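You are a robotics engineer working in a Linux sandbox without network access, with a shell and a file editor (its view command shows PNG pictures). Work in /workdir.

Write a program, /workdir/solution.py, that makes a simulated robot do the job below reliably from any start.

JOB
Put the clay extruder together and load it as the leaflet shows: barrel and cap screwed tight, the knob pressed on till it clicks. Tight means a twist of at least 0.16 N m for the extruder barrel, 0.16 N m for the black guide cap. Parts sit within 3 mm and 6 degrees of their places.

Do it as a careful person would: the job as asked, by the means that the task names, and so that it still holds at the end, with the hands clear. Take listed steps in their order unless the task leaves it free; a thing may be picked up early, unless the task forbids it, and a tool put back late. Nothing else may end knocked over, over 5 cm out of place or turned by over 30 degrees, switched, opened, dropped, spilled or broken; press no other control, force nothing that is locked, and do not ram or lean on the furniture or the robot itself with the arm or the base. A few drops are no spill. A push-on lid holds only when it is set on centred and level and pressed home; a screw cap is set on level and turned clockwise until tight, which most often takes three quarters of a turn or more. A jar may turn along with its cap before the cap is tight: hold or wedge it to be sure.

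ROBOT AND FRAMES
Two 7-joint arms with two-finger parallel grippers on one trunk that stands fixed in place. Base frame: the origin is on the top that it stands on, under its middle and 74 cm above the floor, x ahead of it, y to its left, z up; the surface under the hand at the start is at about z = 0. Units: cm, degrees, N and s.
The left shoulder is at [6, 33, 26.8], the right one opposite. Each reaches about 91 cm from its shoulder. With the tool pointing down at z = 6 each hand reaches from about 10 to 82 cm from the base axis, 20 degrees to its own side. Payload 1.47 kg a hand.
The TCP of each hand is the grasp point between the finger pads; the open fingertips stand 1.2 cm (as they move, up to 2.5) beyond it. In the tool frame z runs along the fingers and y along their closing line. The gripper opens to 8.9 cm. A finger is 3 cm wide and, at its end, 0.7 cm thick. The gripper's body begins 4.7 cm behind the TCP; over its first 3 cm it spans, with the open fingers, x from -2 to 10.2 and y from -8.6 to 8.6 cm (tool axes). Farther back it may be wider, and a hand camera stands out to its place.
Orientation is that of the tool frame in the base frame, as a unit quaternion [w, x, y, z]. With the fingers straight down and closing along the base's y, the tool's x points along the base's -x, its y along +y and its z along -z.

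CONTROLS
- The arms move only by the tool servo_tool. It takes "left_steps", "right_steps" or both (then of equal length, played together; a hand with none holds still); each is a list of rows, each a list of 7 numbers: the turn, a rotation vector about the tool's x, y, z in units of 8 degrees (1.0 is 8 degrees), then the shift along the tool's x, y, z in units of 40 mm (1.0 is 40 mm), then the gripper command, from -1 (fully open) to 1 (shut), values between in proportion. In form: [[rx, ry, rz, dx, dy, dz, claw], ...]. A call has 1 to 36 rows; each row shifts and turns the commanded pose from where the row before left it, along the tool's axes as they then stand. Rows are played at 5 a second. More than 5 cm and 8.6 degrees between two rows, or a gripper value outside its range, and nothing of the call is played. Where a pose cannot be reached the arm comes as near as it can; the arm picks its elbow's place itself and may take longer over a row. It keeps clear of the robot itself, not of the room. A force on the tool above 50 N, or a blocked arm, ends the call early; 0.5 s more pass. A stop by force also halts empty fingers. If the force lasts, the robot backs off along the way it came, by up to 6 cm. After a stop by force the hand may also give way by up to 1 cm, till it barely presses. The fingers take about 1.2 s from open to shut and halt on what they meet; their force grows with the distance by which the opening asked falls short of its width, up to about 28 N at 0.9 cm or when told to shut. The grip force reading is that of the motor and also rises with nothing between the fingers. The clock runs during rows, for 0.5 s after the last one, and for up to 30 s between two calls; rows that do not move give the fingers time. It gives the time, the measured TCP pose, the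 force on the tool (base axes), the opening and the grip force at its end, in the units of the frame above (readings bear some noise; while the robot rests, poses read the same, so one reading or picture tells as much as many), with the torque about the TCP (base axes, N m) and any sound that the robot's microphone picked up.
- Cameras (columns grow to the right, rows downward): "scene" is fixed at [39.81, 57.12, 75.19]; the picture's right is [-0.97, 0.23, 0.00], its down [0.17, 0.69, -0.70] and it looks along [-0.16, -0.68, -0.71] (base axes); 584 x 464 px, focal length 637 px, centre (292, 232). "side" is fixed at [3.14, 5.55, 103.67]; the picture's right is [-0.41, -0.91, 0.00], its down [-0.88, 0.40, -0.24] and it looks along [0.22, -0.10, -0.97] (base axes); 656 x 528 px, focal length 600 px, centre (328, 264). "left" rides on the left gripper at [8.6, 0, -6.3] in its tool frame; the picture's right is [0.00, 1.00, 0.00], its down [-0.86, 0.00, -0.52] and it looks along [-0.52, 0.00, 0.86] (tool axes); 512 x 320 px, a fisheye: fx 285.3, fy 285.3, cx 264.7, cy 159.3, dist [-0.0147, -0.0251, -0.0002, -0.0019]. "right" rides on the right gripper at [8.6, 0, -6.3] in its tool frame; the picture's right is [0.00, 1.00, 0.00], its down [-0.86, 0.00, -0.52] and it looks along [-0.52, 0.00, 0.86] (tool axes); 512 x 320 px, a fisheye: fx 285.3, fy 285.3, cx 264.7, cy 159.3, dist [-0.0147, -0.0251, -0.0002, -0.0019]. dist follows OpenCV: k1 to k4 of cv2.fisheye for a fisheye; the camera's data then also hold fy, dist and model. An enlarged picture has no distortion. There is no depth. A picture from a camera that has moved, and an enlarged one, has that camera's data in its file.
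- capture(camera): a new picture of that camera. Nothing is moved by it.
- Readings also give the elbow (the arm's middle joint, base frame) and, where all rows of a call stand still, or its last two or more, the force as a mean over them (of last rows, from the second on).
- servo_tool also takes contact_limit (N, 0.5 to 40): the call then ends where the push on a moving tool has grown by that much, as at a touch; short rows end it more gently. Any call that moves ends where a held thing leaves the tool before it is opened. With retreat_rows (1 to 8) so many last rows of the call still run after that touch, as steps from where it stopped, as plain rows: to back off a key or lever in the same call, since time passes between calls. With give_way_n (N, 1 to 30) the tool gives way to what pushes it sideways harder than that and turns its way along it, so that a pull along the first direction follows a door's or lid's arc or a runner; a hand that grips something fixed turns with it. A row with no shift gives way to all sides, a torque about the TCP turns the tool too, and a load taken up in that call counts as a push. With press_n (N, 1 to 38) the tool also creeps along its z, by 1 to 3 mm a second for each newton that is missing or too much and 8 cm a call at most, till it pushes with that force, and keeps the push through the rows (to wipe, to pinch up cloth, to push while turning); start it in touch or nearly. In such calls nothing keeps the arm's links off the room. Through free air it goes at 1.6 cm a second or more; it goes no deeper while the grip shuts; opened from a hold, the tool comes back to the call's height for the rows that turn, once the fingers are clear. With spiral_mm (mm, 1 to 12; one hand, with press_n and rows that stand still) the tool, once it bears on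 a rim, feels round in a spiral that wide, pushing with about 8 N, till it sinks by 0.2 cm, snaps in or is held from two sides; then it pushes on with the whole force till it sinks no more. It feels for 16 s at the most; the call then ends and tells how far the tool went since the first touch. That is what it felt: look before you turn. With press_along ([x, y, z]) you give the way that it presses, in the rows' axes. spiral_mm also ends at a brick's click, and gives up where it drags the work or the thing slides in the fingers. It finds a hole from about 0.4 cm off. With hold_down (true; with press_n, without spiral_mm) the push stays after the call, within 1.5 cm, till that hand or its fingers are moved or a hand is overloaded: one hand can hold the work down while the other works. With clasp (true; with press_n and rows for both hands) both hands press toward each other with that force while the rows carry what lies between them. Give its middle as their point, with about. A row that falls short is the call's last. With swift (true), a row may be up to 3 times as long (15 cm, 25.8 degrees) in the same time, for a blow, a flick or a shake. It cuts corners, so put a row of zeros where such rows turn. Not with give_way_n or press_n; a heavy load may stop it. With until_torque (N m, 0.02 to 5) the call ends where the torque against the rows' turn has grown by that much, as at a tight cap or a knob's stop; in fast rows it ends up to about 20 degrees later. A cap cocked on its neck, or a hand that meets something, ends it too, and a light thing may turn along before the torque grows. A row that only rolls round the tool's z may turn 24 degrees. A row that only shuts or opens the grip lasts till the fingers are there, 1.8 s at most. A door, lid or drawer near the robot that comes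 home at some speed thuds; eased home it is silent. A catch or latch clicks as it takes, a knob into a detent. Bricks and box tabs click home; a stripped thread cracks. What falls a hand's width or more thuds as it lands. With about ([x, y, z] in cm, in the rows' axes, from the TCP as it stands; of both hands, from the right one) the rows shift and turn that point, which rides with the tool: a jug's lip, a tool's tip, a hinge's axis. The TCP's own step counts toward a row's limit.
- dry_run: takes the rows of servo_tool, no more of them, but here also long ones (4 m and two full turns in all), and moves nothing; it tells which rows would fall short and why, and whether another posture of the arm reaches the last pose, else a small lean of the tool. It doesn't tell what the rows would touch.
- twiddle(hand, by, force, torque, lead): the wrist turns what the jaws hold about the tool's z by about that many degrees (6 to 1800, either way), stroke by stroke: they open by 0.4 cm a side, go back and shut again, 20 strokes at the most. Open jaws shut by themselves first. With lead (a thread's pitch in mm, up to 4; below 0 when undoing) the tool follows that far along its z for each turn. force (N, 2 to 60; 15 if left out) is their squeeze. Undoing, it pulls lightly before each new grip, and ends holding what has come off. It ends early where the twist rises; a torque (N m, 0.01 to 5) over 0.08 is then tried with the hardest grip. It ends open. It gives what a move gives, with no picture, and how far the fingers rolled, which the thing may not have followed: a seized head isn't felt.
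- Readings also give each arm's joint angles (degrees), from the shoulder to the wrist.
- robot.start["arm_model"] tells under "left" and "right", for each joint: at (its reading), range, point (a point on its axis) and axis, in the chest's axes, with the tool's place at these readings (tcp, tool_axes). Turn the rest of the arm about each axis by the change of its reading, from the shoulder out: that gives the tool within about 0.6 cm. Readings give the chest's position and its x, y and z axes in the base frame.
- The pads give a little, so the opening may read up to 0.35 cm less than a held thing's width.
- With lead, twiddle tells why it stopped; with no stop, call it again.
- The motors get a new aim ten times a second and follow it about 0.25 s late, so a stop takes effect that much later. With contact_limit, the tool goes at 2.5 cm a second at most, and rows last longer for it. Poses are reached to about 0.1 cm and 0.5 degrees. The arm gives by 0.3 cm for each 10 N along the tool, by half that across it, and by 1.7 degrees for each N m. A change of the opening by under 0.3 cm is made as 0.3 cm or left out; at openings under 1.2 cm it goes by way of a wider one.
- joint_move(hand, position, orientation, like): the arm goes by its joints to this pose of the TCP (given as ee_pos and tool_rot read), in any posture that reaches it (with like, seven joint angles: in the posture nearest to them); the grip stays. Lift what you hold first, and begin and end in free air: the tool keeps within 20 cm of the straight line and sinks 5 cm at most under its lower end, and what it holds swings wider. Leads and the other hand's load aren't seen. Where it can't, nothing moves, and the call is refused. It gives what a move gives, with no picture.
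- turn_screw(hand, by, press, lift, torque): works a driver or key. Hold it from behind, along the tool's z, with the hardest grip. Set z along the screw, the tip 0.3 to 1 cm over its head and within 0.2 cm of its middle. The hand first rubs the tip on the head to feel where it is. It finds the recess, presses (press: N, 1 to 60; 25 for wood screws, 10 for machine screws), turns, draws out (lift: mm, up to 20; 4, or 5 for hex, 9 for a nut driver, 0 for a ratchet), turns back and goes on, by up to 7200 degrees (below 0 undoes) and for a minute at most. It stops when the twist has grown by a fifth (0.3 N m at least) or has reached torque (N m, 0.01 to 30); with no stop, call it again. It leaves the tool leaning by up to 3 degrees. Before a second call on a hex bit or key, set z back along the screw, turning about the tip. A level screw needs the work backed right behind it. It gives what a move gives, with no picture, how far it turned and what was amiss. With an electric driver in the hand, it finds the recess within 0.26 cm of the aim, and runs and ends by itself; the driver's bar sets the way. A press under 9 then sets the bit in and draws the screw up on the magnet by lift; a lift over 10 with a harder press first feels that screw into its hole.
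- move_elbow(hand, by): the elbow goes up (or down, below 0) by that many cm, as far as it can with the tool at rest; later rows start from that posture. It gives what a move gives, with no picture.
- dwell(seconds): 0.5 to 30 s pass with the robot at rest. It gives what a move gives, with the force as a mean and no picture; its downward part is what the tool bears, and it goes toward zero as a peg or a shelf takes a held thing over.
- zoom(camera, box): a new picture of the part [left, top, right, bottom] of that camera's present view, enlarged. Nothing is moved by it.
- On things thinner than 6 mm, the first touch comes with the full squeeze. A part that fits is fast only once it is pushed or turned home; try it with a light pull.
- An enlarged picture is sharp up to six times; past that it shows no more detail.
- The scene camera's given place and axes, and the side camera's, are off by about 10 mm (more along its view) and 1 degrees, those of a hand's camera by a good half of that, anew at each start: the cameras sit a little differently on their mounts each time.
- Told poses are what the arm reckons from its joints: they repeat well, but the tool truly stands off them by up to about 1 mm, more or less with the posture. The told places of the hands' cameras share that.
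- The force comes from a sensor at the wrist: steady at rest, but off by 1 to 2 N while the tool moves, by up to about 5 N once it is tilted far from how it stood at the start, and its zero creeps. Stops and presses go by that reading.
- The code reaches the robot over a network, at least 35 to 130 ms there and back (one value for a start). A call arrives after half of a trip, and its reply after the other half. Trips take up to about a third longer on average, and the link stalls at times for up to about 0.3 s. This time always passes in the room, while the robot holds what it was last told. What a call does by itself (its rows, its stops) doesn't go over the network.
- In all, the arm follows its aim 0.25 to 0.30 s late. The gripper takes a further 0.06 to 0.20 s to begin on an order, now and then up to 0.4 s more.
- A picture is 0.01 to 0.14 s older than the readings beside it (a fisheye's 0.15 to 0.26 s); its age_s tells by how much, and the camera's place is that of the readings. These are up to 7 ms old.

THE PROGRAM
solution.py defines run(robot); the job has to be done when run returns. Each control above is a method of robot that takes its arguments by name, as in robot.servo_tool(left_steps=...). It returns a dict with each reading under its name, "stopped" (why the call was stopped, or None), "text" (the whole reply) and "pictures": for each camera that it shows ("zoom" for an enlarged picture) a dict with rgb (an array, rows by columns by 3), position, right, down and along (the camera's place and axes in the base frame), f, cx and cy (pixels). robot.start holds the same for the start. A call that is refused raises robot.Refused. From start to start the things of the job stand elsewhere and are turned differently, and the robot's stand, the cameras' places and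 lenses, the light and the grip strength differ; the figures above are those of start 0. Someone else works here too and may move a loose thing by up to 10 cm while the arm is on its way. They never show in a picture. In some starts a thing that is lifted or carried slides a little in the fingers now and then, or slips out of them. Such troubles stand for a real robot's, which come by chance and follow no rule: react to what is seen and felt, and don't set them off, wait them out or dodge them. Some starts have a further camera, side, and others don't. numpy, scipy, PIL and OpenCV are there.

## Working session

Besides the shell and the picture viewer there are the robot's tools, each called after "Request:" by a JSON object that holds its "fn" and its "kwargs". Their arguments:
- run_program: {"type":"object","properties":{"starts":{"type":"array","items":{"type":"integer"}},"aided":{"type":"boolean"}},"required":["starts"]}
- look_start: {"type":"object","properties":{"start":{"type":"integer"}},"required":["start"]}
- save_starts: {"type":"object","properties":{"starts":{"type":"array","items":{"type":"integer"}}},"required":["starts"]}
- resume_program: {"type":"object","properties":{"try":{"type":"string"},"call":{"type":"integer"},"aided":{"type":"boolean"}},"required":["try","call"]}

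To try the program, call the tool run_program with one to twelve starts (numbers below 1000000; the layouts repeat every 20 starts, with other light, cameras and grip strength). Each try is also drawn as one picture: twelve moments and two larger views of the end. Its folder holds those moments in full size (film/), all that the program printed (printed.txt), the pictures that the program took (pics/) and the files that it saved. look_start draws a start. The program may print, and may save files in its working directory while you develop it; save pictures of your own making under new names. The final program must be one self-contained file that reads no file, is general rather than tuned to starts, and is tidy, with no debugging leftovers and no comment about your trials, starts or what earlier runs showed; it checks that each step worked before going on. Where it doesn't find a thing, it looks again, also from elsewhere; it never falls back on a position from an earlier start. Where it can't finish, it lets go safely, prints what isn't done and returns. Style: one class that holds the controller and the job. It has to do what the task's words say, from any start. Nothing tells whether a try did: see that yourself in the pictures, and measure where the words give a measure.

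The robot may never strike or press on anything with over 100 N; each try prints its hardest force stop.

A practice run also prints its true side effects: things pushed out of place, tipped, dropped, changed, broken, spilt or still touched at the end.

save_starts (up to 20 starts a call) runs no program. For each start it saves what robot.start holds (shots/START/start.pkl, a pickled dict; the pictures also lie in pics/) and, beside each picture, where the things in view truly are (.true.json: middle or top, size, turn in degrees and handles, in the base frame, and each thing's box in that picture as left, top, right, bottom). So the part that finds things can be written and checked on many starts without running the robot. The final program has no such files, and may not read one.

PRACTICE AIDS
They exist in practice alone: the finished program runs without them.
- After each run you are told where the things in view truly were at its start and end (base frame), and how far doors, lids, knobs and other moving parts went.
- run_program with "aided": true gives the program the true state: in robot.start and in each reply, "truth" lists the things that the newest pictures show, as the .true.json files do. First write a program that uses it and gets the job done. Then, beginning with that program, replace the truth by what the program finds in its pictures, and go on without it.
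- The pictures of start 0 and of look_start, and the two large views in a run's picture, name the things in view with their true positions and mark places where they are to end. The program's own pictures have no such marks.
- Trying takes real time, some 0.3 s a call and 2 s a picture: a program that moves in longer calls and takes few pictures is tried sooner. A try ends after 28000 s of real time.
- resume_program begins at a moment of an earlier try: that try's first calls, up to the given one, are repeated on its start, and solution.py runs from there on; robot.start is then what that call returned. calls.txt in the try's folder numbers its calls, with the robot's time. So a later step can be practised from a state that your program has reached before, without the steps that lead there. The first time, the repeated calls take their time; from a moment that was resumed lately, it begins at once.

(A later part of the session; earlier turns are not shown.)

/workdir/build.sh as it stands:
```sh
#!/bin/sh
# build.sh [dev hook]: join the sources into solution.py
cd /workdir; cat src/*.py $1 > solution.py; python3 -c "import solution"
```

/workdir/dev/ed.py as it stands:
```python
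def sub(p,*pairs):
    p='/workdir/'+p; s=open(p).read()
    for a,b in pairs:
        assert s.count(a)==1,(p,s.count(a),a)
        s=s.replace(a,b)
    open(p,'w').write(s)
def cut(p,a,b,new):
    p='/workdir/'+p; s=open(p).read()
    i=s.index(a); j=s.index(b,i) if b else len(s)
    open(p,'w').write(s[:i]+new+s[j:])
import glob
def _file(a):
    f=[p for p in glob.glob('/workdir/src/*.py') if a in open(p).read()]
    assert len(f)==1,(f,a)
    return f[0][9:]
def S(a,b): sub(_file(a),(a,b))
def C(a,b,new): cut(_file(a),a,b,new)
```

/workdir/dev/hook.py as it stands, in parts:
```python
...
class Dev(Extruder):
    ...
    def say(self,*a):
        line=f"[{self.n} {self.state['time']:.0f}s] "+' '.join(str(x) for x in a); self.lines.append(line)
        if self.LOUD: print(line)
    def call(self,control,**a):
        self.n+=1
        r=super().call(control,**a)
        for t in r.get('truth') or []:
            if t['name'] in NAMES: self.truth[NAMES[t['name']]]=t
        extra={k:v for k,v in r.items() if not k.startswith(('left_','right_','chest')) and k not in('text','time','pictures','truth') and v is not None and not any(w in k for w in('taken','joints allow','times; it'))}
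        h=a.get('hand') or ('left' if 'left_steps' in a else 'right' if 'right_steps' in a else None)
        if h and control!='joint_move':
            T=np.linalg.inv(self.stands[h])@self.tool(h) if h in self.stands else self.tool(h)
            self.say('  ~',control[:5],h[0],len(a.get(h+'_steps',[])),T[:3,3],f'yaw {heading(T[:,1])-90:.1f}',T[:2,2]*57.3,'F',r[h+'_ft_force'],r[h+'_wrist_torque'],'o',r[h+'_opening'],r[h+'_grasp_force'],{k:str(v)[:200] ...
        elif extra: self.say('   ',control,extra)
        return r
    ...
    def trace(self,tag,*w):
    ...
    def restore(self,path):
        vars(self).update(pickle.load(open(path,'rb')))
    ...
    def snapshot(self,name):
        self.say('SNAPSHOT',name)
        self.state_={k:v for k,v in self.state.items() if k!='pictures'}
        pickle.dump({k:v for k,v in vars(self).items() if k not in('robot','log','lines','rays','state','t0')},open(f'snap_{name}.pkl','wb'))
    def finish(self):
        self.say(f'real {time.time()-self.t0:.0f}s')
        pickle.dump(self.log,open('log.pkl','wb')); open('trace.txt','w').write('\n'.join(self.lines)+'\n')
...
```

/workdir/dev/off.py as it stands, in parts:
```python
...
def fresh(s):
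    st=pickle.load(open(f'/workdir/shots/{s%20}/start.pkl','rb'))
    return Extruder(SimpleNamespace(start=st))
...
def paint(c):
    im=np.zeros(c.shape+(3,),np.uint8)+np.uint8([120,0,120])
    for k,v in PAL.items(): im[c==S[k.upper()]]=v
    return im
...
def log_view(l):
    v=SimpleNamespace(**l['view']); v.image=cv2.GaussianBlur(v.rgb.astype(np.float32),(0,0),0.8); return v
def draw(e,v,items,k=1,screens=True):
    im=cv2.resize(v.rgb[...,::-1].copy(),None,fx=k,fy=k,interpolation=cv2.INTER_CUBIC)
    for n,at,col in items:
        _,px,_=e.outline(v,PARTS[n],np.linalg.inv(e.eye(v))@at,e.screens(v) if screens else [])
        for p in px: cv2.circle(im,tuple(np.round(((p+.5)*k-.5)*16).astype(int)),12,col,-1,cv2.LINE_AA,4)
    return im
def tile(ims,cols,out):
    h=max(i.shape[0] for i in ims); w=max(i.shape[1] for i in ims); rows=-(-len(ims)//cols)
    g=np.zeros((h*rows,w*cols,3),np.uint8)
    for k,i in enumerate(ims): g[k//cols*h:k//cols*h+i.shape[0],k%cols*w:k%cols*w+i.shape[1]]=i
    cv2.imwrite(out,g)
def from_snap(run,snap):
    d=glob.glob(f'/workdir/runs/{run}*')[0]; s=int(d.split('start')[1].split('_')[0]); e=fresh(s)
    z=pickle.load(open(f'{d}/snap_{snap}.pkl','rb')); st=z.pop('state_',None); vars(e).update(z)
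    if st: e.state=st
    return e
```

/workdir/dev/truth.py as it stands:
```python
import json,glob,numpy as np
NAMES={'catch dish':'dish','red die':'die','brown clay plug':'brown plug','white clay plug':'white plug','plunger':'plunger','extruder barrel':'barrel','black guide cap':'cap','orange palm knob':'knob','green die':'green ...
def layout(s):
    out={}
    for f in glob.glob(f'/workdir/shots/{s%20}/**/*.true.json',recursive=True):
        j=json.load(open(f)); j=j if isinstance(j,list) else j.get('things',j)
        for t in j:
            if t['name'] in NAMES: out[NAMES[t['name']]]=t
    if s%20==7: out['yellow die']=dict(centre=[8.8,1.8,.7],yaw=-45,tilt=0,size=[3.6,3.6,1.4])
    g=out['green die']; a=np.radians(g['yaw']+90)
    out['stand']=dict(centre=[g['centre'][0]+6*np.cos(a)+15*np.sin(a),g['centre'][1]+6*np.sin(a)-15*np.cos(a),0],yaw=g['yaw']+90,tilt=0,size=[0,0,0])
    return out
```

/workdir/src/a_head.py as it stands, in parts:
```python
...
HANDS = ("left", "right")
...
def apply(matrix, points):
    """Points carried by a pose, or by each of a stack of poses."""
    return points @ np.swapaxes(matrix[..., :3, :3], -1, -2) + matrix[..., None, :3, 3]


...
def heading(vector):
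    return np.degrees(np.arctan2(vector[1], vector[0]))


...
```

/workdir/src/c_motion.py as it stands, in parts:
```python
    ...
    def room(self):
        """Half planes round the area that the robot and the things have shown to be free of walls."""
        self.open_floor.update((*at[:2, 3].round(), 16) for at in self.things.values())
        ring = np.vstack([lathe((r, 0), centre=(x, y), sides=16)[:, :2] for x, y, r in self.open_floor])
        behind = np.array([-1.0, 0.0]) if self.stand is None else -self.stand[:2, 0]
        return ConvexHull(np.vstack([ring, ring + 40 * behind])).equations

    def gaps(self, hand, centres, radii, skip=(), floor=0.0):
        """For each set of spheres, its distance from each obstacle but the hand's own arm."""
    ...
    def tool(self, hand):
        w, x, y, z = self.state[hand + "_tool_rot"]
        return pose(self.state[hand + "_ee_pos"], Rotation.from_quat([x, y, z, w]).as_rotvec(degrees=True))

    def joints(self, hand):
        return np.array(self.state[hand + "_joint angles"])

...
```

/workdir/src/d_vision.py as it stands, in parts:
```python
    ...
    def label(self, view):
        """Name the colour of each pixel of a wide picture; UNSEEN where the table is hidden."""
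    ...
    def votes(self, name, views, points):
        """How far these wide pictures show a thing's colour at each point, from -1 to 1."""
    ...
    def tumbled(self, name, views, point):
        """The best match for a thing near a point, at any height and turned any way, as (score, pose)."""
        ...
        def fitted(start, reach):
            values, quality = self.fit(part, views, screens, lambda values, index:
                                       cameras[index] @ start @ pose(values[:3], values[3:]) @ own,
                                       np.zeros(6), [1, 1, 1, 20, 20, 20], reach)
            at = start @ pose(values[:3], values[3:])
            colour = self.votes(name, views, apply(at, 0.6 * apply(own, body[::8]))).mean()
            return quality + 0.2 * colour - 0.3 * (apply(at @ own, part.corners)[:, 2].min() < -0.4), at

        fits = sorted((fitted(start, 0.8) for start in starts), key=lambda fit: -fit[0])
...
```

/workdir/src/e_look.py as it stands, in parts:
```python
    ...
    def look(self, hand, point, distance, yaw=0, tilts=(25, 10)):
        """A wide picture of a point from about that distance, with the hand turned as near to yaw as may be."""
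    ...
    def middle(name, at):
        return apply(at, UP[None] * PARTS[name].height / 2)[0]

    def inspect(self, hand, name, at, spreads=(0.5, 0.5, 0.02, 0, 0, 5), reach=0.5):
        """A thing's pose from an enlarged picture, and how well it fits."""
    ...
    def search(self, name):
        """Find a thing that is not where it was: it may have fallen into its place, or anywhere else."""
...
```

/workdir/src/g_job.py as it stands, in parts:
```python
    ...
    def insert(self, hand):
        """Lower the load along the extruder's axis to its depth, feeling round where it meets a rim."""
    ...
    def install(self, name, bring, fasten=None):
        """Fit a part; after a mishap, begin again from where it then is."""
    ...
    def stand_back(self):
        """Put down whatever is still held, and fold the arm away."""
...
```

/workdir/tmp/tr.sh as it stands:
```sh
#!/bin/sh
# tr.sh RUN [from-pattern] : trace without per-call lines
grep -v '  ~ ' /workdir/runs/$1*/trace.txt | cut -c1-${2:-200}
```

```bash
cd /workdir && ls runs | tail -15 && cat > dev/res2.sh <<'EOF'
#!/bin/bash
# res2.sh body.py RUN:SNAP ... : build a solution that restores whichever snapshot matches the resumed moment
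cd /workdir; body=$1; shift; list=""
for a in "$@"; do d=$(ls -d runs/${a%%:*}* | head -1); list="$list'/workdir/$d/snap_${a##*:}.pkl',"; echo $d $(grep "SNAPSHOT ${a##*:}\$" $d/trace.txt); done
cat dev/hook.py $body > dev/probe.py
cat >> dev/probe.py <<EOF2
def run(robot):
    e=Dev.__new__(Dev); e.robot=robot; e.state=robot.start; e.lines=[]; e.log=[]; e.rays={}; e.t0=time.time()
    def off(p):
        s=pickle.load(open(p,'rb'))['state_']
        return sum(np.abs(np.subtract(s[h+'_joint angles'],robot.start[h+'_joint angles'])).sum() for h in HANDS)
    p=min([$list],key=off); e.restore(p); e.snap=p.split('snap_')[1][:-4]; e.say('restored',p,off(p))
    if not hasattr(e,'open_floor'):
        e.open_floor={(x,y,r) for x,y,r in e.start_discs}
    try: body(e); e.snapshot('end')
    except Exception: e.say(traceback.format_exc()[-1200:]); print(e.lines[-1][-300:])
    finally: e.finish()
EOF2
./build.sh dev/probe.py
EOF
chmod +x dev/res2.sh
cat > tmp/b.py <<'EOF'
def body(e):
    n=e.snap.replace('_held','').rstrip('0123456789').replace('_',' ')
    e.things.pop(n,None)
    a={'dish':(e.bring_dish,e.slide_dish),'barrel':(e.insert,e.screw),'cap':(e.insert,e.screw),'knob':(e.insert,e.click_knob)}.get(n,(e.insert,))
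    try: e.install(n,*a); print('installed',n)
    except Trouble as t: print('gave up',t)
    e.stand_back()
EOF
python3 - <<'EOF'
import sys; sys.path.insert(0,'/workdir/dev')
from off import *
e=from_snap('030_start60','brown_plug2'); print(np.array(e.start_discs).shape, e.parted.keys() if hasattr(e,'parted') else None, e.loads)
EOF
dev/res2.sh tmp/b.py 030_start60:brown_plug2 030_start65:die2 030_start67:die2 030_start66:dish2 030_start68:dish2 030_start69:barrel4
```

```text
027_start58
027_start59
028_start42
029_start42
030_start60
030_start61
030_start62
030_start63
030_start64
030_start65
030_start66
030_start67
030_start68
030_start69
031_start64
(120, 3) dict_keys(['dish', 'die', 'barrel', 'brown plug']) {'left': None, 'right': None}
runs/030_start60 [204 422s] SNAPSHOT brown_plug2
runs/030_start65 [141 237s] SNAPSHOT die2
runs/030_start67 [151 245s] SNAPSHOT die2
runs/030_start66 [119 211s] SNAPSHOT dish2
runs/030_start68 [112 178s] SNAPSHOT dish2
runs/030_start69 [203 354s] SNAPSHOT barrel4
```

Request:
{"fn": "resume_program", "kwargs": {"try": "030_start60", "call": 204, "aided": true}}

```text
start 60: the program ran to its end; ended at 424 s after 4 calls; force stops 0; side effects: none; picture: runs/032_start60/film.png
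truly, at the start (base frame, cm): catch dish middle [37.3, 8.9, 0.9], turned -112.0 degrees; red die middle [13.4, -1.9, 0.7], turned 41.0 degrees; brown clay plug middle [44.9, -19.8, 1.2], turned -171.0 degrees; white clay plug middle [20.6, 2.8, 1.2], turned -40.0 degrees; plunger middle [38.3, -15.2, 3.4], turned 167.0 degrees; extruder barrel middle [6.5, 20.8, 2.5], turned -11.0 degrees; black guide cap middle [38.1, -28.6, 0.8], turned 108.0 degrees; orange palm knob middle [22.8, -42.7, 1.1], turned 57.0 degrees; stoneware crock middle [67.0, -53.0, 5.0], turned -90.0 degrees; green die middle [26.5, 11.0, 0.7], turned -90.0 degrees; clay extruder leaflet middle [61.1, -0.9, 13.3], turned -84.0 degrees; yellow die middle [27.5, 25.0, 0.7], turned -90.0 degrees
truly, at the end (base frame, cm): catch dish middle [30.6, -4.0, 1.7], turned 90.0 degrees; red die middle [32.5, -4.0, 7.0], turned 0.0 degrees; brown clay plug middle [32.5, -3.9, 8.9], turned -152.0 degrees; white clay plug middle [20.6, 2.8, 1.2], turned -40.0 degrees; plunger middle [38.3, -15.2, 3.4], turned 167.0 degrees; extruder barrel middle [32.5, -4.0, 10.0], turned -79.0 degrees; black guide cap middle [38.1, -28.6, 0.8], turned 108.0 degrees; orange palm knob middle [22.8, -42.7, 1.1], turned 57.0 degrees
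installed brown plug
```

Request:
{"fn": "resume_program", "kwargs": {"try": "030_start65", "call": 141, "aided": true}}

```text
start 65: the program ran to its end; ended at 305 s after 34 calls; force stops 0; side effects: none; picture: runs/033_start65/film.png
truly, at the start (base frame, cm): catch dish middle [36.2, 27.9, 0.9], turned 153.0 degrees; red die middle [21.0, 11.0, 0.7], turned 100.0 degrees; brown clay plug middle [15.6, -26.4, 1.2], turned -179.0 degrees; white clay plug middle [31.2, -21.3, 1.2], turned -171.0 degrees; plunger middle [33.3, 18.4, 3.4], turned 88.0 degrees; extruder barrel middle [36.1, 41.8, 2.5], turned 92.0 degrees; black guide cap middle [30.2, -5.9, 0.8], turned 67.0 degrees; orange palm knob middle [40.6, -2.8, 1.1], turned -44.0 degrees; clay extruder leaflet middle [57.6, 13.6, 13.3], turned -88.0 degrees; green die middle [26.5, 21.0, 0.7], turned -90.0 degrees; yellow die middle [27.5, 35.0, 0.7], turned -90.0 degrees
truly, at the end (base frame, cm): catch dish middle [30.6, 6.0, 1.7], turned 90.0 degrees; red die middle [32.5, 6.0, 7.0], turned -180.0 degrees; brown clay plug middle [15.6, -26.4, 1.2], turned -179.0 degrees; white clay plug middle [31.2, -21.3, 1.2], turned -171.0 degrees; plunger middle [33.3, 18.4, 3.4], turned 88.0 degrees; extruder barrel middle [36.1, 41.8, 2.5], turned 92.0 degrees; black guide cap middle [30.2, -5.9, 0.8], turned 67.0 degrees; orange palm knob middle [40.6, -2.8, 1.1], turned -44.0 degrees
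installed die
```

Request:
{"fn": "resume_program", "kwargs": {"try": "030_start66", "call": 119, "aided": true}}

```text
start 66: the program ran to its end; ended at 325 s after 63 calls; force stops 0; side effects: none; picture: runs/034_start66/film.png
truly, at the start (base frame, cm): catch dish middle [42.0, 32.0, 0.9], turned 39.0 degrees; red die middle [21.3, -7.8, 0.7], turned -44.0 degrees; brown clay plug middle [17.4, 9.1, 1.2], turned 79.0 degrees; white clay plug middle [39.8, -18.0, 1.2], turned 106.0 degrees; plunger middle [42.9, 5.3, 3.4], turned 100.0 degrees; extruder barrel middle [18.8, 22.0, 2.5], turned -7.0 degrees; black guide cap middle [31.4, -23.9, 0.8], turned -149.0 degrees; orange palm knob middle [17.7, -20.9, 1.1], turned -60.0 degrees; clay extruder leaflet middle [61.8, -8.5, 13.3], turned -78.0 degrees; yellow die middle [27.5, 30.0, 0.7], turned -90.0 degrees; green die middle [26.5, 16.0, 0.7], turned -90.0 degrees
truly, at the end (base frame, cm): catch dish middle [30.6, 1.0, 1.7], turned 90.0 degrees; red die middle [21.3, -7.8, 0.7], turned -44.0 degrees; brown clay plug middle [17.4, 9.1, 1.2], turned 79.0 degrees; white clay plug middle [39.8, -18.0, 1.2], turned 106.0 degrees; plunger middle [42.9, 5.3, 3.4], turned 100.0 degrees; extruder barrel middle [18.8, 22.0, 2.5], turned -7.0 degrees; black guide cap middle [31.4, -23.9, 0.8], turned -149.0 degrees; orange palm knob middle [17.7, -20.9, 1.1], turned -60.0 degrees
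installed dish
```

```bash
cd /workdir && for r in 032 033 034; do sh tmp/tr.sh $r 190 | head -30; echo; done
```

```text
[204 419s] restored /workdir/runs/030_start60/snap_brown_plug2.pkl 0.8000000000000141
[205 419s] inspect brown plug q 1.00 err [0.03 0.   0.05] true z 8.9 tilt 0 yaw -152.0 vs 14
[206 419s] inspect brown plug q 0.93 err [0.05 0.   0.03] true z 8.9 tilt 0 yaw -152.0 vs -0
[206 419s] check brown plug [-0.01  0.09  7.72] [0.  0.1 0. ]
[208 424s] SNAPSHOT end
[208 424s] real 3s

[141 237s] restored /workdir/runs/030_start65/snap_die2.pkl 0.0
[142 237s] inspect die q 0.37 err [-2.19  0.68  1.23] true z 7.5 tilt 0 yaw 114.0 vs 9
[154 254s] pinned die [32.21  6.12  5.03] views 3 q 0.92 tilt 2 err [-0.08 -0.06  0.02] true z 7.5 tilt 0 yaw 114.0 vs -67
[154 254s] SNAPSHOT die3
[158 277s] inspect die q 0.74 err [-0.07 -0.09  0.03] true z 7.5 tilt 0 yaw 114.0 vs -66
[163 284s] feel die q 0.70 0.70 open 3.6 d [ 0.05 -0.03 -0.1 ] [-0.  -1.8 -0.1] mid [ 0.1  -0.03  2.33] err [-0.08  0.03  0.14] true z 18.6 tilt 1 yaw 114.0 vs -66
[163 284s] SNAPSHOT die3_held
[166 288s] feel die q 0.80 0.80 open 3.6 d [ 0.  0. -0.] [-0.  0. -0.] mid [ 0.11 -0.03  2.33] err [-0.13 -0.06  0.15] true z 12.5 tilt 0 yaw 180.0 vs -0
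[168 295s] sink left [-0.02 -0.01  0.41] foot [-0.03 -0.01  6.41] F [0.3, 0.2, 0.5] [-0.01, 0.02, 0.0]
[171 298s] inspect die q 0.93 err [-0.1  -0.04  0.11] true z 7.0 tilt 0 yaw -180.0 vs -0
[171 298s] check die [-0.04  0.    6.41] [ 0.1  0.1 -0.1]
[175 305s] SNAPSHOT end
[175 305s] real 49s

[119 211s] restored /workdir/runs/030_start66/snap_dish2.pkl 0.0
[120 211s] inspect dish q 0.30 err [-0.88 -1.66  0.52] true z 1.3 tilt 10 yaw -95.0 vs 0
[121 214s]     joint_move {'head pan, tilt': [3.6, 63.1]}
[122 215s]     dwell {'head pan, tilt': [3.6, 63.1]}
[124 218s]     joint_move {'head pan, tilt': [3.6, 63.1]}
[125 219s]     dwell {'head pan, tilt': [3.6, 63.1]}
[127 222s]     joint_move {'head pan, tilt': [3.6, 63.1]}
[128 224s]     dwell {'head pan, tilt': [3.6, 63.1]}
[130 227s]     joint_move {'head pan, tilt': [3.6, 63.1]}
[131 228s]     dwell {'head pan, tilt': [3.6, 63.1]}
[132 228s] pinned dish [28.94 10.38  0.9 ] views 3 q 0.86 tilt 9 err [ 0.27 -0.01  0.06] true z 1.3 tilt 10 yaw -95.0 vs 175
[132 228s] SNAPSHOT dish3
[133 236s]     joint_move {'head pan, tilt': [3.6, 63.1]}
[134 238s]     joint_move {'head pan, tilt': [3.6, 63.1]}
[135 239s]     joint_move {'head pan, tilt': [3.6, 63.1]}
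[136 240s]     joint_move {'head pan, tilt': [3.6, 63.1]}
[137 243s]     joint_move {'head pan, tilt': [3.6, 63.1]}
[140 249s] inspect dish q 0.78 err [ 0.03 -0.06  0.06] true z 1.3 tilt 10 yaw -95.0 vs 175
[145 257s] feel dish q 0.68 0.68 open 5.05 d [0.01 0.01 0.  ] [-0.   0.1  0.1] mid [2.   0.01 4.23] err [-0.   -0.03 -0.01] true z 12.4 tilt 10 yaw -96.0 vs 175
[146 261s]     joint_move {'head pan, tilt': [3.6, 63.1]}
[147 262s]     dwell {'head pan, tilt': [3.6, 63.1]}
[148 262s] feel dish q 0.84 0.84 open 5.05 d [ 0.01 -0.    0.  ] [-0. -0.  0.] mid [2.01 0.   4.23] err [-0.04 -0.1   0.07] true z 11.9 tilt 1 yaw -150.0 vs 120
[150 271s] sink left [0.02 0.12 0.37] foot [ 7.58 20.17  0.08] F [0.3, -0.1, 1.4] [0.1, 0.07, 0.02]
[153 277s]     joint_move {'head pan, tilt': [3.6, 63.1]}
[155 278s] hover dish right cost 1.0 yaw -60 lean (0, 0) hold 0 score 0.89 err [ 0.1  -0.24  0.  ] true z 0.9 tilt 0 yaw -150.0 vs 120
[157 283s] inspect dish q 0.71 err [ 0.11 -0.19  0.01] true z 0.9 tilt 0 yaw -150.0 vs 120
[162 290s] feel dish q 0.78 0.78 open 5.0 d [ 0.21 -0.02 -0.02] [-0.  -0.1 -0. ] mid [ 3.85 -0.02  1.94] err [-0.04 -0.01  0.01] true z 12.0 tilt 0 yaw -150.0 vs 120
[162 290s] SNAPSHOT dish3_held
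[163 294s]     joint_move {'head pan, tilt': [3.6, 63.1]}
[164 296s]     dwell {'head pan, tilt': [3.6, 63.1]}
```

Request:
{"fn": "resume_program", "kwargs": {"try": "030_start67", "call": 151, "aided": true}}

```text
start 67: the program ran to its end; ended at 404 s after 83 calls; force stops 0; side effects: none; picture: runs/035_start67/film.png
truly, at the start (base frame, cm): catch dish middle [26.4, 17.7, 0.9], turned 144.0 degrees; red die middle [11.2, -5.3, 0.7], turned 12.0 degrees; brown clay plug middle [42.5, -28.1, 1.2], turned -96.0 degrees; white clay plug middle [46.9, -42.7, 1.2], turned -115.0 degrees; plunger middle [47.7, -32.7, 3.4], turned -169.0 degrees; extruder barrel middle [24.6, -2.8, 2.5], turned 2.0 degrees; black guide cap middle [34.4, -48.8, 0.8], turned -43.0 degrees; orange palm knob middle [22.2, -41.4, 1.1], turned 27.0 degrees; clay extruder leaflet middle [55.0, 0.0, 13.3], turned -59.0 degrees; green die middle [18.0, -8.8, 0.7], turned -45.0 degrees
truly, at the end (base frame, cm): catch dish middle [31.5, -16.6, 1.7], turned 135.0 degrees; red die middle [32.9, -15.2, 7.0], turned 45.0 degrees; brown clay plug middle [42.5, -28.1, 1.2], turned -96.0 degrees; white clay plug middle [46.9, -42.7, 1.2], turned -115.0 degrees; plunger middle [47.7, -32.7, 3.4], turned -169.0 degrees; extruder barrel middle [24.6, -2.8, 2.5], turned 2.0 degrees; black guide cap middle [34.4, -48.8, 0.8], turned -43.0 degrees; orange palm knob middle [22.2, -41.4, 1.1], turned 27.0 degrees
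Once more: the die is not under the hand.
installed die
```

Request:
{"fn": "resume_program", "kwargs": {"try": "030_start68", "call": 112, "aided": true}}

```text
start 68: the program ran to its end; ended at 284 s after 63 calls; force stops 0; side effects: none; picture: runs/036_start68/film.png
truly, at the start (base frame, cm): catch dish middle [46.0, 30.5, 0.9], turned -71.0 degrees; red die middle [17.0, 7.4, 0.7], turned -114.0 degrees; brown clay plug middle [17.6, -4.3, 1.2], turned 111.0 degrees; white clay plug middle [36.3, -29.1, 1.2], turned 13.0 degrees; plunger middle [18.9, -26.6, 3.4], turned -132.0 degrees; extruder barrel middle [39.9, -7.9, 2.5], turned -30.0 degrees; black guide cap middle [42.5, 7.7, 0.8], turned 113.0 degrees; orange palm knob middle [28.7, -11.4, 1.1], turned 28.0 degrees; green die middle [26.5, 16.0, 0.7], turned -90.0 degrees; yellow die middle [27.5, 30.0, 0.7], turned -90.0 degrees; clay extruder leaflet middle [60.3, -11.6, 13.3], turned -84.0 degrees
truly, at the end (base frame, cm): catch dish middle [30.5, 1.1, 1.7], turned -90.0 degrees; red die middle [17.0, 7.4, 0.7], turned -114.0 degrees; brown clay plug middle [17.6, -4.3, 1.2], turned 111.0 degrees; white clay plug middle [36.3, -29.1, 1.2], turned 13.0 degrees; plunger middle [18.9, -26.6, 3.4], turned -132.0 degrees; extruder barrel middle [39.9, -7.9, 2.5], turned -30.0 degrees; black guide cap middle [42.5, 7.7, 0.8], turned 113.0 degrees; orange palm knob middle [28.7, -11.4, 1.1], turned 28.0 degrees
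installed dish
```

Request:
{"fn": "resume_program", "kwargs": {"try": "030_start69", "call": 203, "aided": true}}

```text
start 69: the program ran to its end; ended at 6679 s after 1739 calls; force stops 0; side effects: none; picture: runs/037_start69/film.png
truly, at the start (base frame, cm): catch dish middle [22.7, 31.9, 0.9], turned 56.0 degrees; red die middle [36.9, -2.7, 0.7], turned -39.0 degrees; brown clay plug middle [11.3, 2.2, 1.2], turned 177.0 degrees; white clay plug middle [20.0, -36.9, 1.2], turned -168.0 degrees; plunger middle [35.3, -21.2, 3.4], turned -58.0 degrees; extruder barrel middle [36.3, 9.2, 2.5], turned 13.0 degrees; black guide cap middle [32.0, -32.1, 0.8], turned 46.0 degrees; orange palm knob middle [6.0, -15.8, 1.1], turned -138.0 degrees; clay extruder leaflet middle [56.7, -9.3, 13.3], turned -85.0 degrees; green die middle [21.5, 6.0, 0.7], turned -90.0 degrees; yellow die middle [22.5, 20.0, 0.7], turned -90.0 degrees
truly, at the end (base frame, cm): catch dish middle [25.5, -8.9, 1.7], turned 90.0 degrees; red die middle [27.5, -9.0, 7.0], turned -90.0 degrees; brown clay plug middle [11.3, 2.2, 1.2], turned 177.0 degrees; white clay plug middle [20.0, -36.9, 1.2], turned -168.0 degrees; plunger middle [35.3, -21.2, 3.4], turned -58.0 degrees; extruder barrel middle [37.5, 0.5, 4.0], turned -150.0 degrees; black guide cap middle [32.0, -32.1, 0.8], turned 46.0 degrees; orange palm knob middle [6.0, -15.8, 1.1], turned -138.0 degrees
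Once more: the barrel is nowhere to be seen.
Once more: the barrel is nowhere to be seen.
Once more: the barrel is nowhere to be seen.
Once more: the barrel is nowhere to be seen.
Once more: the barrel is nowhere to be seen.
Once more: the barrel is nowhere to be seen.
Once more: the barrel is nowhere to be seen.
Once more: the barrel is nowhere to be seen.
Once more: the barrel is nowhere to be seen.
Once more: the barrel is nowhere to be seen.
gave up the barrel could not be fitted
```

```bash
cd /workdir && sed -i "s/not any(w in k for w in('taken','joints allow','times; it'))/not any(w in k for w in('taken','joints allow','times; it','head pan'))/" dev/hook.py && for r in 035 036; do sh tmp/tr.sh $r 190 | grep -v 'head pan' | head -16; echo; done;  sh tmp/tr.sh 037 190 | grep -v 'head pan' | head -14
```

```text
[151 245s] restored /workdir/runs/030_start67/snap_die2.pkl 0.0
[164 261s] pinned die [16.05 -9.99  0.7 ] views 3 q 0.85 tilt 42 err [ 0.04 -0.04  0.04] true z 1.6 tilt 41 yaw -16.0 vs 164
[164 261s] SNAPSHOT die3
[169 285s] inspect die q 0.88 err [ 0.11 -0.02  0.07] true z 1.6 tilt 41 yaw -16.0 vs 163
[174 293s] feel die q 0.79 0.79 open 3.52 d [ 0.03 -0.03 -0.04] [-0.  -0.  -0.6] mid [-0.95 -0.03  2.29] err [ 0.07 -0.04  0.04] true z 12.7 tilt 41 yaw -16.0 vs 164
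[178 300s] feel die q 0.81 0.81 open 3.52 d [ 0.02  0.   -0.02] [0.  0.1 0. ] mid [-0.93 -0.02  2.28] err [0.01 0.02 0.02] true z 11.8 tilt 1 yaw 56.0 vs -125
[180 309s] sink left [0.01 0.01 0.37] foot [-18.11  -2.71   0.06] F [-0.8, -0.2, 1.1] [0.07, -0.07, 0.08]
[186 317s] hover die left cost 2.0 yaw 60 lean (0, 0) hold 0 score 0.85 err [ 0.03 -0.03  0.  ] true z 0.7 tilt 0 yaw 56.0 vs -124
[188 322s] inspect die q 0.00 err [ 6.13 -2.23  0.  ] true z 0.7 tilt 0 yaw 45.0 vs -124
[188 322s] TROUBLE the die is not under the hand
[191 330s] SNAPSHOT die4
[194 332s] MOVED die 0.61 [ 22.03 -30.03   0.  ] -> [ 15.96 -27.83   0.  ] err [ 0.06 -0.03  0.  ] true z 0.7 tilt 0 yaw 45.0 vs -0
[194 332s] hover die left cost 1.3 yaw 60 lean (0, 0) hold 0 score 0.73 err [ 0.05 -0.03  0.  ] true z 0.7 tilt 0 yaw 45.0 vs -1
[198 339s] hover die left cost 3.4 yaw 15 lean (55, 0) hold 0 score 0.77 err [ 0.09 -0.03  0.  ] true z 0.7 tilt 0 yaw 45.0 vs -1
[200 344s] inspect die q 0.88 err [ 0.09 -0.02  0.02] true z 0.7 tilt 0 yaw 45.0 vs 46
[205 352s] feel die q 0.78 0.78 open 3.56 d [ 0.01 -0.03 -0.05] [-0.   0.1  0.3] mid [-1.36 -0.03  2.16] err [ 0.06 -0.05  0.04] true z 11.8 tilt 0 yaw 45.0 vs 46

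[112 178s] restored /workdir/runs/030_start68/snap_dish2.pkl 0.0
[113 178s] inspect dish q 0.12 err [ 0.02 -0.44  0.27] true z 1.4 tilt 10 yaw 106.0 vs 6
[117 182s] inspect dish q 0.11 err [ 0.17 -0.97  0.36] true z 1.4 tilt 10 yaw 106.0 vs 3
[129 198s] pinned dish [28.58  8.67  0.9 ] views 3 q 0.89 tilt 9 err [0.35 0.06 0.04] true z 1.4 tilt 10 yaw 106.0 vs -165
[129 198s] SNAPSHOT dish3
[133 211s] inspect dish q 0.54 err [ 0.05 -0.04  0.05] true z 1.4 tilt 10 yaw 106.0 vs -165
[138 219s] feel dish q 0.36 0.36 open 4.99 d [-0.01  0.03 -0.  ] [-0.   0.4  0.1] mid [-3.06  0.03  2.97] err [ 0.03 -0.01 -0.03] true z 12.4 tilt 10 yaw 105.0 vs -165
[141 224s] feel dish q 0.28 0.28 open 4.99 d [0.   0.01 0.01] [-0.   0.1  0.1] mid [-3.06  0.04  2.99] err [ 0.01 -0.04  0.02] true z 12.0 tilt 1 yaw 30.0 vs 120
[143 233s] sink left [ 0.01 -0.01  0.36] foot [ 7.43 22.97  0.07] F [0.0, 0.0, 0.3] [-0.02, -0.01, 0.01]
[148 239s] hover dish left cost 1.3 yaw -240 lean (0, 0) hold 0 score 0.87 err [ 0.18 -0.23  0.  ] true z 0.9 tilt 0 yaw 30.0 vs 120
[150 244s] inspect dish q 0.59 err [ 0. -0.  0.] true z 0.9 tilt 0 yaw 30.0 vs 120
[155 251s] feel dish q 0.52 0.52 open 4.99 d [-0.19  0.02 -0.02] [-0.  -2.2  0. ] mid [-3.87  0.02  1.98] err [-0.13  0.19 -0.03] true z 12.0 tilt 0 yaw 30.0 vs 120
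[155 251s] SNAPSHOT dish3_held
[158 256s] feel dish q 0.56 0.56 open 4.99 d [ 0.11  0.   -0.02] [-0.   0.7  0.1] mid [-3.76  0.02  1.96] err [0.11 0.02 0.05] true z 10.2 tilt 2 yaw -90.0 vs 0
[161 261s] feel dish q 0.71 0.71 open 4.99 d [0. 0. 0.] [-0.1  0.1  0.1] mid [-3.76  0.02  1.96] err [0.14 0.07 0.01] true z 2.8 tilt 1 yaw -90.0 vs -0
[163 265s] feel dish q 0.58 0.58 open 4.99 d [-0. -0. -0.] [-0. -0.  0.] mid [-3.76  0.02  1.96] err [0.11 0.06 0.04] true z 2.7 tilt 1 yaw -90.0 vs -0

[203 354s] restored /workdir/runs/030_start69/snap_barrel4.pkl 0.0
[215 372s] pinned barrel [37.78  0.34  4.  ] views 3 q 0.36 tilt 180 err [-0.02  0.04 -0.09] true z 4.0 tilt 180 yaw -150.0 vs 180
[224 416s] pinned barrel [33.99  5.99  4.1 ] views 3 q 0.36 tilt 180 err [-0.06  0.03 -0.01] true z 4.0 tilt 180 yaw -150.0 vs -180
[240 471s] pinned barrel [37.66  0.43  4.  ] views 3 q 0.41 tilt 180 err [-0.04  0.06 -0.07] true z 4.0 tilt 180 yaw -150.0 vs -179
[255 522s] pinned barrel [38.    0.99  4.  ] views 3 q 0.38 tilt 179 err [-0.02  0.08 -0.06] true z 4.0 tilt 180 yaw -150.0 vs -180
[271 580s] pinned barrel [37.38  0.51  4.  ] views 3 q 0.39 tilt 180 err [-0.02  0.03 -0.04] true z 4.0 tilt 180 yaw -150.0 vs 179
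[295 651s] pinned barrel [37.57  0.6   4.  ] views 3 q 0.40 tilt 180 err [-0.05  0.08 -0.07] true z 4.0 tilt 180 yaw -150.0 vs 179
[310 700s] pinned barrel [37.76  0.31  4.  ] views 3 q 0.36 tilt 180 err [-0.02  0.09 -0.06] true z 4.0 tilt 180 yaw -150.0 vs -180
[326 753s] pinned barrel [40.06 -3.77  2.5 ] views 3 q 0.33 tilt 95 err [ 5.85  3.98 14.9 ] true z 4.0 tilt 180 yaw -150.0 vs -179
[338 801s] pinned barrel [37.45  0.51  4.  ] views 3 q 0.35 tilt 179 err [-0.05  0.12 -0.07] true z 4.0 tilt 180 yaw -150.0 vs -179
[354 857s] pinned barrel [41.68 -4.79  2.5 ] views 3 q 0.38 tilt 98 err [ 6.97  3.39 14.9 ] true z 4.0 tilt 180 yaw -150.0 vs -173
[363 902s] pinned barrel [27.49 -9.05  3.99] views 3 q 0.20 tilt 143 err [-1.42 -1.44  2.1 ] true z 4.0 tilt 180 yaw -150.0 vs 30
[363 902s] TROUBLE the barrel is nowhere to be seen
[376 955s] pinned barrel [37.7   0.42  4.  ] views 3 q 0.40 tilt 180 err [-0.05  0.11 -0.06] true z 4.0 tilt 180 yaw -150.0 vs -180
```

```bash
cd /workdir && ls -la runs/037_start69/log.pkl && cat > tmp/p1.py <<'EOF'
import sys; sys.path.insert(0,'dev')
from off import *
# collect pinned triples in a small file
out=[]
for r in ('033','034','035','036','037'):
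    d=glob.glob(f'runs/{r}*')[0]; L=[l for l in pickle.load(open(d+'/log.pkl','rb')) if l['tag']=='pinned']
    calls=sorted({l['call'] for l in L})[:11]
    for c in calls: out.append((d,[l for l in L if l['call']==c]))
pickle.dump(out,open('tmp/pinned.pkl','wb')); print(len(out))
d,ls=out[4]; e=fresh(69); l=ls[0]; e.mounts=l['mounts']; e.stand=l['stand']; e.leaflet=l['leaflet']
ims=[]
for l in ls:
    v=log_view(l); ims.append(draw(e,v,[('barrel',l['at'],(0,0,255))],1))
for l in ls:
    v=log_view(l); ims.append(paint(e.label(v)))
tile(ims,3,'tmp/g.png')
EOF
python3 tmp/p1.py
```

```text
-rw-r--r-- 1 agent agent 256289619 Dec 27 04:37 runs/037_start69/log.pkl
15
```

View /workdir/tmp/g.png

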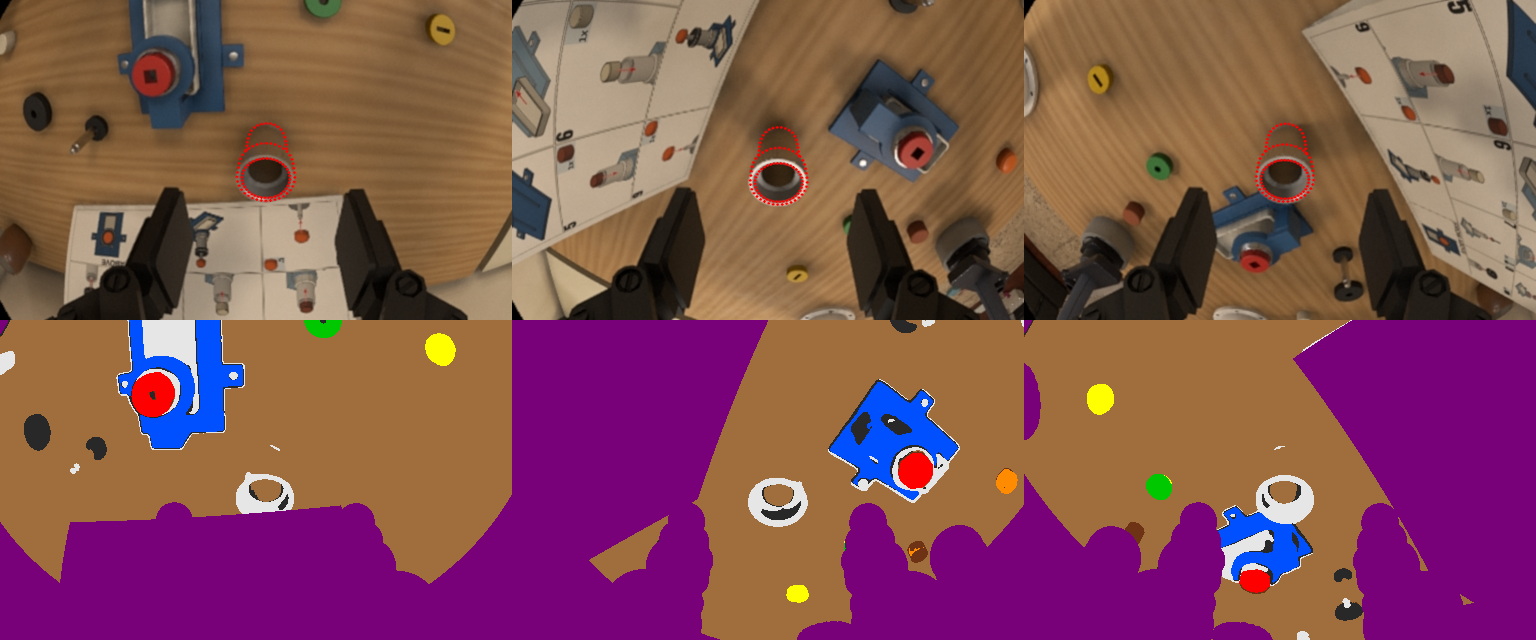

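```bash
cd /workdir && rm runs/037_start69/log.pkl && python3 - <<'EOF'
import sys; sys.path.insert(0,'dev')
from ed import *
S('''            colour = self.votes(name, views, apply(at, 0.6 * apply(own, body[::8]))).mean()
            return quality + 0.2 * colour - 0.3 * (apply(at @ own, part.corners)[:, 2].min() < -0.4), at
''','''            colour = np.percentile(self.votes(name, views, apply(at, 0.8 * apply(own, body[::4]))), 70)
            gap = self.gaps(self.busy, apply(at @ own, part.corners), 0, [name])[:-3].min()
            return quality + 0.15 * colour - 0.3 * (abs(gap) > 0.5), at  # it has to rest on something
''')
s=open('dev/hook.py').read()
s=s.replace("        self.n+=1\n","        self.n+=1\n        if time.time()-self.t0>1200: raise RuntimeError('practice time cap')\n")
open('dev/hook.py','w').write(s)
EOF
cat > tmp/p2.py <<'EOF'
import sys; sys.path.insert(0,'dev')
from off import *
P=pickle.load(open('tmp/pinned.pkl','rb'))
NM={'die':'die'}
for k,(d,ls) in enumerate(P):
    if k%2!=int(sys.argv[1]): continue
    s=int(d.split('start')[1]); e=fresh(s); l=ls[0]; e.mounts=l['mounts']; e.stand=l['stand']; e.leaflet=l['leaflet']; e.busy='left'
    e.fitted=l['fitted']; n=l['name']
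    names=[n]+([m for m in ('white plug','brown plug','cap','plunger','knob','barrel','die') if m!=n and m not in e.fitted] if k in(0,1,4,5) else [])
    for m in names:
        e.things={a:b for a,b in l['things'].items() if a!=m}; t=time.time()
        q,at=e.tumbled(m,[log_view(x) for x in ls],l['point'])
        tr=l['truth'].get(m); err=np.linalg.norm(e.middle(m,at)-tr['centre']) if tr else -1
        print(k,s,m,f'q {q:.2f} err {err:.1f} mid',e.middle(m,at),f'{time.time()-t:.0f}s',flush=True)
EOF
(python3 tmp/p2.py 0 > tmp/o1.txt 2>&1 &) ; timeout 570 python3 tmp/p2.py 1 > tmp/o2.txt 2>&1; sleep 5; cat tmp/o1.txt tmp/o2.txt
```

```text
0 65 die q 0.85 err 0.1 mid [33.52  5.64  7.52] 21s
0 65 white plug q -0.02 err 27.4 mid [36.21 -2.2  20.26] 13s
0 65 brown plug q -0.03 err 36.6 mid [26.94  2.07 21.2 ] 13s
0 65 cap q -0.10 err 12.8 mid [34.87  5.98  0.73] 17s
0 65 plunger q 0.20 err 12.7 mid [34.77  5.79  3.58] 42s
0 65 knob q 0.80 err 0.1 mid [40.49 -2.79  1.08] 22s
0 65 barrel q 0.25 err 36.5 mid [32.61  5.7   6.46] 50s
2 67 die q 0.82 err 0.1 mid [ 15.94 -10.04   1.64] 14s
4 69 barrel q 0.06 err 17.2 mid [42.08  6.92 19.33] 36s
4 69 white plug q 0.02 err 42.9 mid [36.39 -3.02 21.73] 9s
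4 69 brown plug q 0.11 err 30.6 mid [33.57 -7.62 19.76] 8s
4 69 cap q -0.08 err 31.4 mid [40.11 -6.57 17.12] 15s
4 69 plunger q -0.09 err 19.5 mid [39.38 -4.69 12.85] 33s
4 69 knob q 0.05 err 37.9 mid [31.24  3.95 21.33] 13s
6 69 barrel q -0.10 err 4.2 mid [37.55 -1.96  7.43] 33s
8 69 barrel q 0.06 err 17.1 mid [41.89  6.35 19.5 ] 35s
1 66 dish q 0.80 err 0.3 mid [29.67 10.19  1.36] 6s
1 66 white plug q 0.52 err 21.6 mid [32.63  1.8   6.04] 9s
1 66 brown plug q -0.11 err 20.9 mid [29.4   2.92 17.13] 9s
1 66 cap q 0.05 err 40.9 mid [35.15 12.41 19.16] 17s
1 66 plunger q 0.07 err 26.5 mid [23.67  8.16 21.39] 33s
1 66 knob q -0.04 err 41.4 mid [31.58 12.79 20.65] 15s
1 66 barrel q 0.27 err 24.7 mid [32.41  1.75  6.22] 35s
1 66 die q -0.07 err 31.7 mid [32.41 15.43 19.16] 15s
3 68 dish q 0.84 err 0.4 mid [29.15  8.76  1.44] 5s
5 69 barrel q 0.08 err 18.1 mid [39.68  9.91 19.31] 35s
5 69 white plug q -0.03 err 54.7 mid [40.16 10.92 18.56] 9s
5 69 brown plug q -0.00 err 27.0 mid [28.85 11.16 19.61] 4s
5 69 cap q 0.32 err 33.6 mid [37.45 -0.06  9.19] 14s
5 69 plunger q 0.25 err 20.9 mid [39.6  -1.01  6.84] 33s
5 69 knob q 0.01 err 37.1 mid [29.3   5.88 20.08] 15s
7 69 barrel q 0.05 err 17.3 mid [42.22  7.24 19.16] 35s
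9 69 barrel q -0.07 err 4.5 mid [38.57 -1.37  7.91] 33s
11 69 barrel q 0.05 err 16.5 mid [43.35  4.48 18.9 ] 36s
13 69 barrel q 0.10 err 16.8 mid [44.47  3.89 18.9 ] 35s
```

```bash
cd /workdir && python3 - <<'EOF'
import sys; sys.path.insert(0,'dev')
from ed import *
S('''        votes = self.votes(name, views, grid)
        centres = []
        for _ in range(2):
            near = np.linalg.norm(grid - grid[votes.argmax()], axis=1) < 1.5 + np.ptp(part.corners, axis=0).max() / 2
''','''        size = np.ptp(part.corners, axis=0).max()
        grid = grid[self.gaps(self.busy, grid[:, None], 0, [name])[:, :-3].min(axis=1) < size]
        votes = self.votes(name, views, grid)
        centres = []
        for _ in range(2):
            near = np.linalg.norm(grid - grid[votes.argmax()], axis=1) < 1.5 + size / 2
''')
EOF
sed -i "s/if k in(0,1,4,5) else/if k in() else/; s/if a!=m}/if a!=m or m==n}/" tmp/p2.py
(python3 tmp/p2.py 0 > tmp/o1.txt 2>&1 &) ; timeout 570 python3 tmp/p2.py 1 > tmp/o2.txt 2>&1; sleep 25; cat tmp/o1.txt tmp/o2.txt
```

```text
0 65 die q 0.85 err 0.1 mid [33.52  5.64  7.52] 35s
2 67 die q 0.82 err 0.1 mid [ 15.94 -10.04   1.64] 22s
4 69 barrel q 0.42 err 0.1 mid [37.48  0.54  3.91] 53s
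6 69 barrel q 0.48 err 0.1 mid [37.46  0.56  3.93] 47s
8 69 barrel q 0.46 err 0.0 mid [37.48  0.53  3.96] 35s
10 69 barrel q 0.44 err 0.1 mid [37.48  0.59  3.94] 34s
12 69 barrel q 0.42 err 0.1 mid [37.45  0.62  3.93] 34s
12 69 barrel q -0.02 err 17.0 mid [41.68  6.87 19.14] 57s
14 69 barrel q 0.20 err 14.1 mid [27.48 -8.79  7.45] 93s
1 66 dish q 0.80 err 0.3 mid [29.67 10.19  1.36] 10s
3 68 dish q 0.84 err 0.4 mid [29.15  8.76  1.44] 9s
5 69 barrel q 0.46 err 0.1 mid [37.44  0.53  3.99] 57s
7 69 barrel q 0.44 err 0.1 mid [37.48  0.58  3.94] 55s
9 69 barrel q 0.46 err 0.1 mid [37.45  0.58  3.93] 39s
11 69 barrel q 0.10 err 2.3 mid [36.63  2.67  3.92] 35s
13 69 barrel q 0.18 err 10.7 mid [48.13  1.32  3.14] 34s
```

```bash
cd /workdir && python3 - <<'EOF'
import sys; sys.path.insert(0,'dev')
from ed import *
S('''        if quality < 0.5:
            return None
        plain''','''        if quality < 0.36:
            return None
        plain''')
S('''            if turn:
                self.look(hand, self.middle(name, at), 24, heading(self.tool(hand)[:, 1]) - 90 + turn, (20, 10))
            seen, quality = self.inspect(hand, name, at, slack * np.array([1, 1, 1, 10, 10, 25]), 1.5 * slack)
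            if quality > 0.3:
                return seen
''','''            with suppress(Trouble):
                if turn:
                    self.look(hand, self.middle(name, at), 24, heading(self.tool(hand)[:, 1]) - 90 + turn, (20, 10))
                seen, quality = self.inspect(hand, name, at, slack * np.array([1, 1, 1, 10, 10, 25]), 1.5 * slack)
                if quality > 0.3:
                    return seen
''')
S('''        if not self.loads[self.busy] and name not in self.things:
            self.search(name)
        if self.loads[self.busy] or''','''        if self.loads[self.busy] or''')
S('''            load = self.loads[self.busy]
            try:
''','''            load = self.loads[self.busy]
            if not load and name not in self.things:
                self.search(name)
            try:
''')
EOF
dev/res2.sh tmp/b.py 030_start69:barrel4 027_start59:barrel2; python3 - <<'EOF'
import sys; sys.path.insert(0,'/workdir/dev')
from off import *
e=from_snap('027_start59','barrel2'); print([k for k in vars(e)])
EOF
```

```text
runs/030_start69 [203 354s] SNAPSHOT barrel4
runs/027_start59 [170 284s] SNAPSHOT barrel2
['robot', 'state', 'random', 'arms', 'claws', 'loads', 'aims', 'mounts', 'stands', 'rays', 'lenses', 'busy', 'balked', 'stand', 'leaflet', 'things', 'parted', 'fitted', 'open_floor', 'tries', 'truth', 'scores', 'n', 'start_discs']
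```

Request:
{"fn": "resume_program", "kwargs": {"try": "030_start69", "call": 203, "aided": true}}

```text
start 69: the program ran to its end; ended at 678 s after 82 calls; force stops 0; side effects: none; picture: runs/038_start69/film.png
truly, at the start (base frame, cm): catch dish middle [22.7, 31.9, 0.9], turned 56.0 degrees; red die middle [36.9, -2.7, 0.7], turned -39.0 degrees; brown clay plug middle [11.3, 2.2, 1.2], turned 177.0 degrees; white clay plug middle [20.0, -36.9, 1.2], turned -168.0 degrees; plunger middle [35.3, -21.2, 3.4], turned -58.0 degrees; extruder barrel middle [36.3, 9.2, 2.5], turned 13.0 degrees; black guide cap middle [32.0, -32.1, 0.8], turned 46.0 degrees; orange palm knob middle [6.0, -15.8, 1.1], turned -138.0 degrees; clay extruder leaflet middle [56.7, -9.3, 13.3], turned -85.0 degrees; green die middle [21.5, 6.0, 0.7], turned -90.0 degrees; yellow die middle [22.5, 20.0, 0.7], turned -90.0 degrees
truly, at the end (base frame, cm): catch dish middle [25.5, -8.9, 1.7], turned 90.0 degrees; red die middle [27.5, -9.0, 7.0], turned -90.0 degrees; brown clay plug middle [11.3, 2.2, 1.2], turned 177.0 degrees; white clay plug middle [20.0, -36.9, 1.2], turned -168.0 degrees; plunger middle [35.3, -21.2, 3.4], turned -58.0 degrees; extruder barrel middle [27.5, -9.0, 10.0], turned -156.0 degrees; black guide cap middle [32.0, -32.1, 0.8], turned 46.0 degrees; orange palm knob middle [6.0, -15.8, 1.1], turned -138.0 degrees
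Once more: the right hand was stopped in row 6 (right hand): the held thing left the tool; the commanded pose is now the measured one.
installed barrel
```

```bash
cd /workdir && sed -i "s/    if not hasattr(e,'open_floor'):/    if not hasattr(e,'parted'): e.parted={}\n    if not hasattr(e,'open_floor'):/" dev/res2.sh && dev/res2.sh tmp/b.py 027_start59:barrel2; sh tmp/tr.sh 038 170 | grep -E 'hover|pinned|TROUBLE|check|real|sink'
```

```text
runs/027_start59 [170 284s] SNAPSHOT barrel2
[215 372s] pinned barrel [37.74  0.32  4.  ] views 3 q 0.42 tilt 180 err [-0.    0.03 -0.14] true z 4.0 tilt 180 yaw -150.0 vs -179
[218 405s] hover barrel right cost 2.8 yaw -45 lean (-45, 0) hold 2 score 0.00 err [-0.    0.03  0.  ] true z 4.0 tilt 180 yaw -150.0 vs 1
[224 417s] TROUBLE the right hand was stopped in row 6 (right hand): the held thing left the tool; the commanded pose is now the measured one
[239 441s] pinned barrel [40.44  5.33  2.5 ] views 3 q 0.64 tilt 96 err [0.01 0.   0.11] true z 2.5 tilt 95 yaw 158.0 vs 67
[243 476s] hover barrel right cost 7.5 yaw -122 lean (45, 0) hold 0 score 0.87 err [-0.05  0.03  0.  ] true z 2.5 tilt 95 yaw 158.0 vs 58
[257 508s] sink left [-0.03  0.1   0.24] foot [ 6.44 15.19 -0.05] F [-0.2, -0.8, 1.2] [0.16, 0.02, 0.04]
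[262 516s] hover barrel right cost 1.0 yaw 0 lean (0, 0) hold 0 score 0.80 err [-0.15 -0.06  0.  ] true z 4.0 tilt 0 yaw 149.0 vs -60
[274 537s] sink left [0.03 0.01 1.01] foot [0.03 0.01 7.11] F [-0.7, -0.7, 0.2] [0.03, 0.03, 0.0]
[276 556s] sink left [ 0.   -0.06  0.69] foot [-0.26 -0.04  6.79] F [1.2, 0.2, -1.8] [0.03, -0.01, 0.0]
[278 575s] sink left [ 0.02 -0.05  0.63] foot [ 0.16 -0.01  6.73] F [-0.7, 2.2, 0.6] [0.14, 0.06, 0.0]
[283 673s] check barrel [0.01 0.06 6.01] [ 1.1  0.3 -0.4]
[285 678s] real 200s
```

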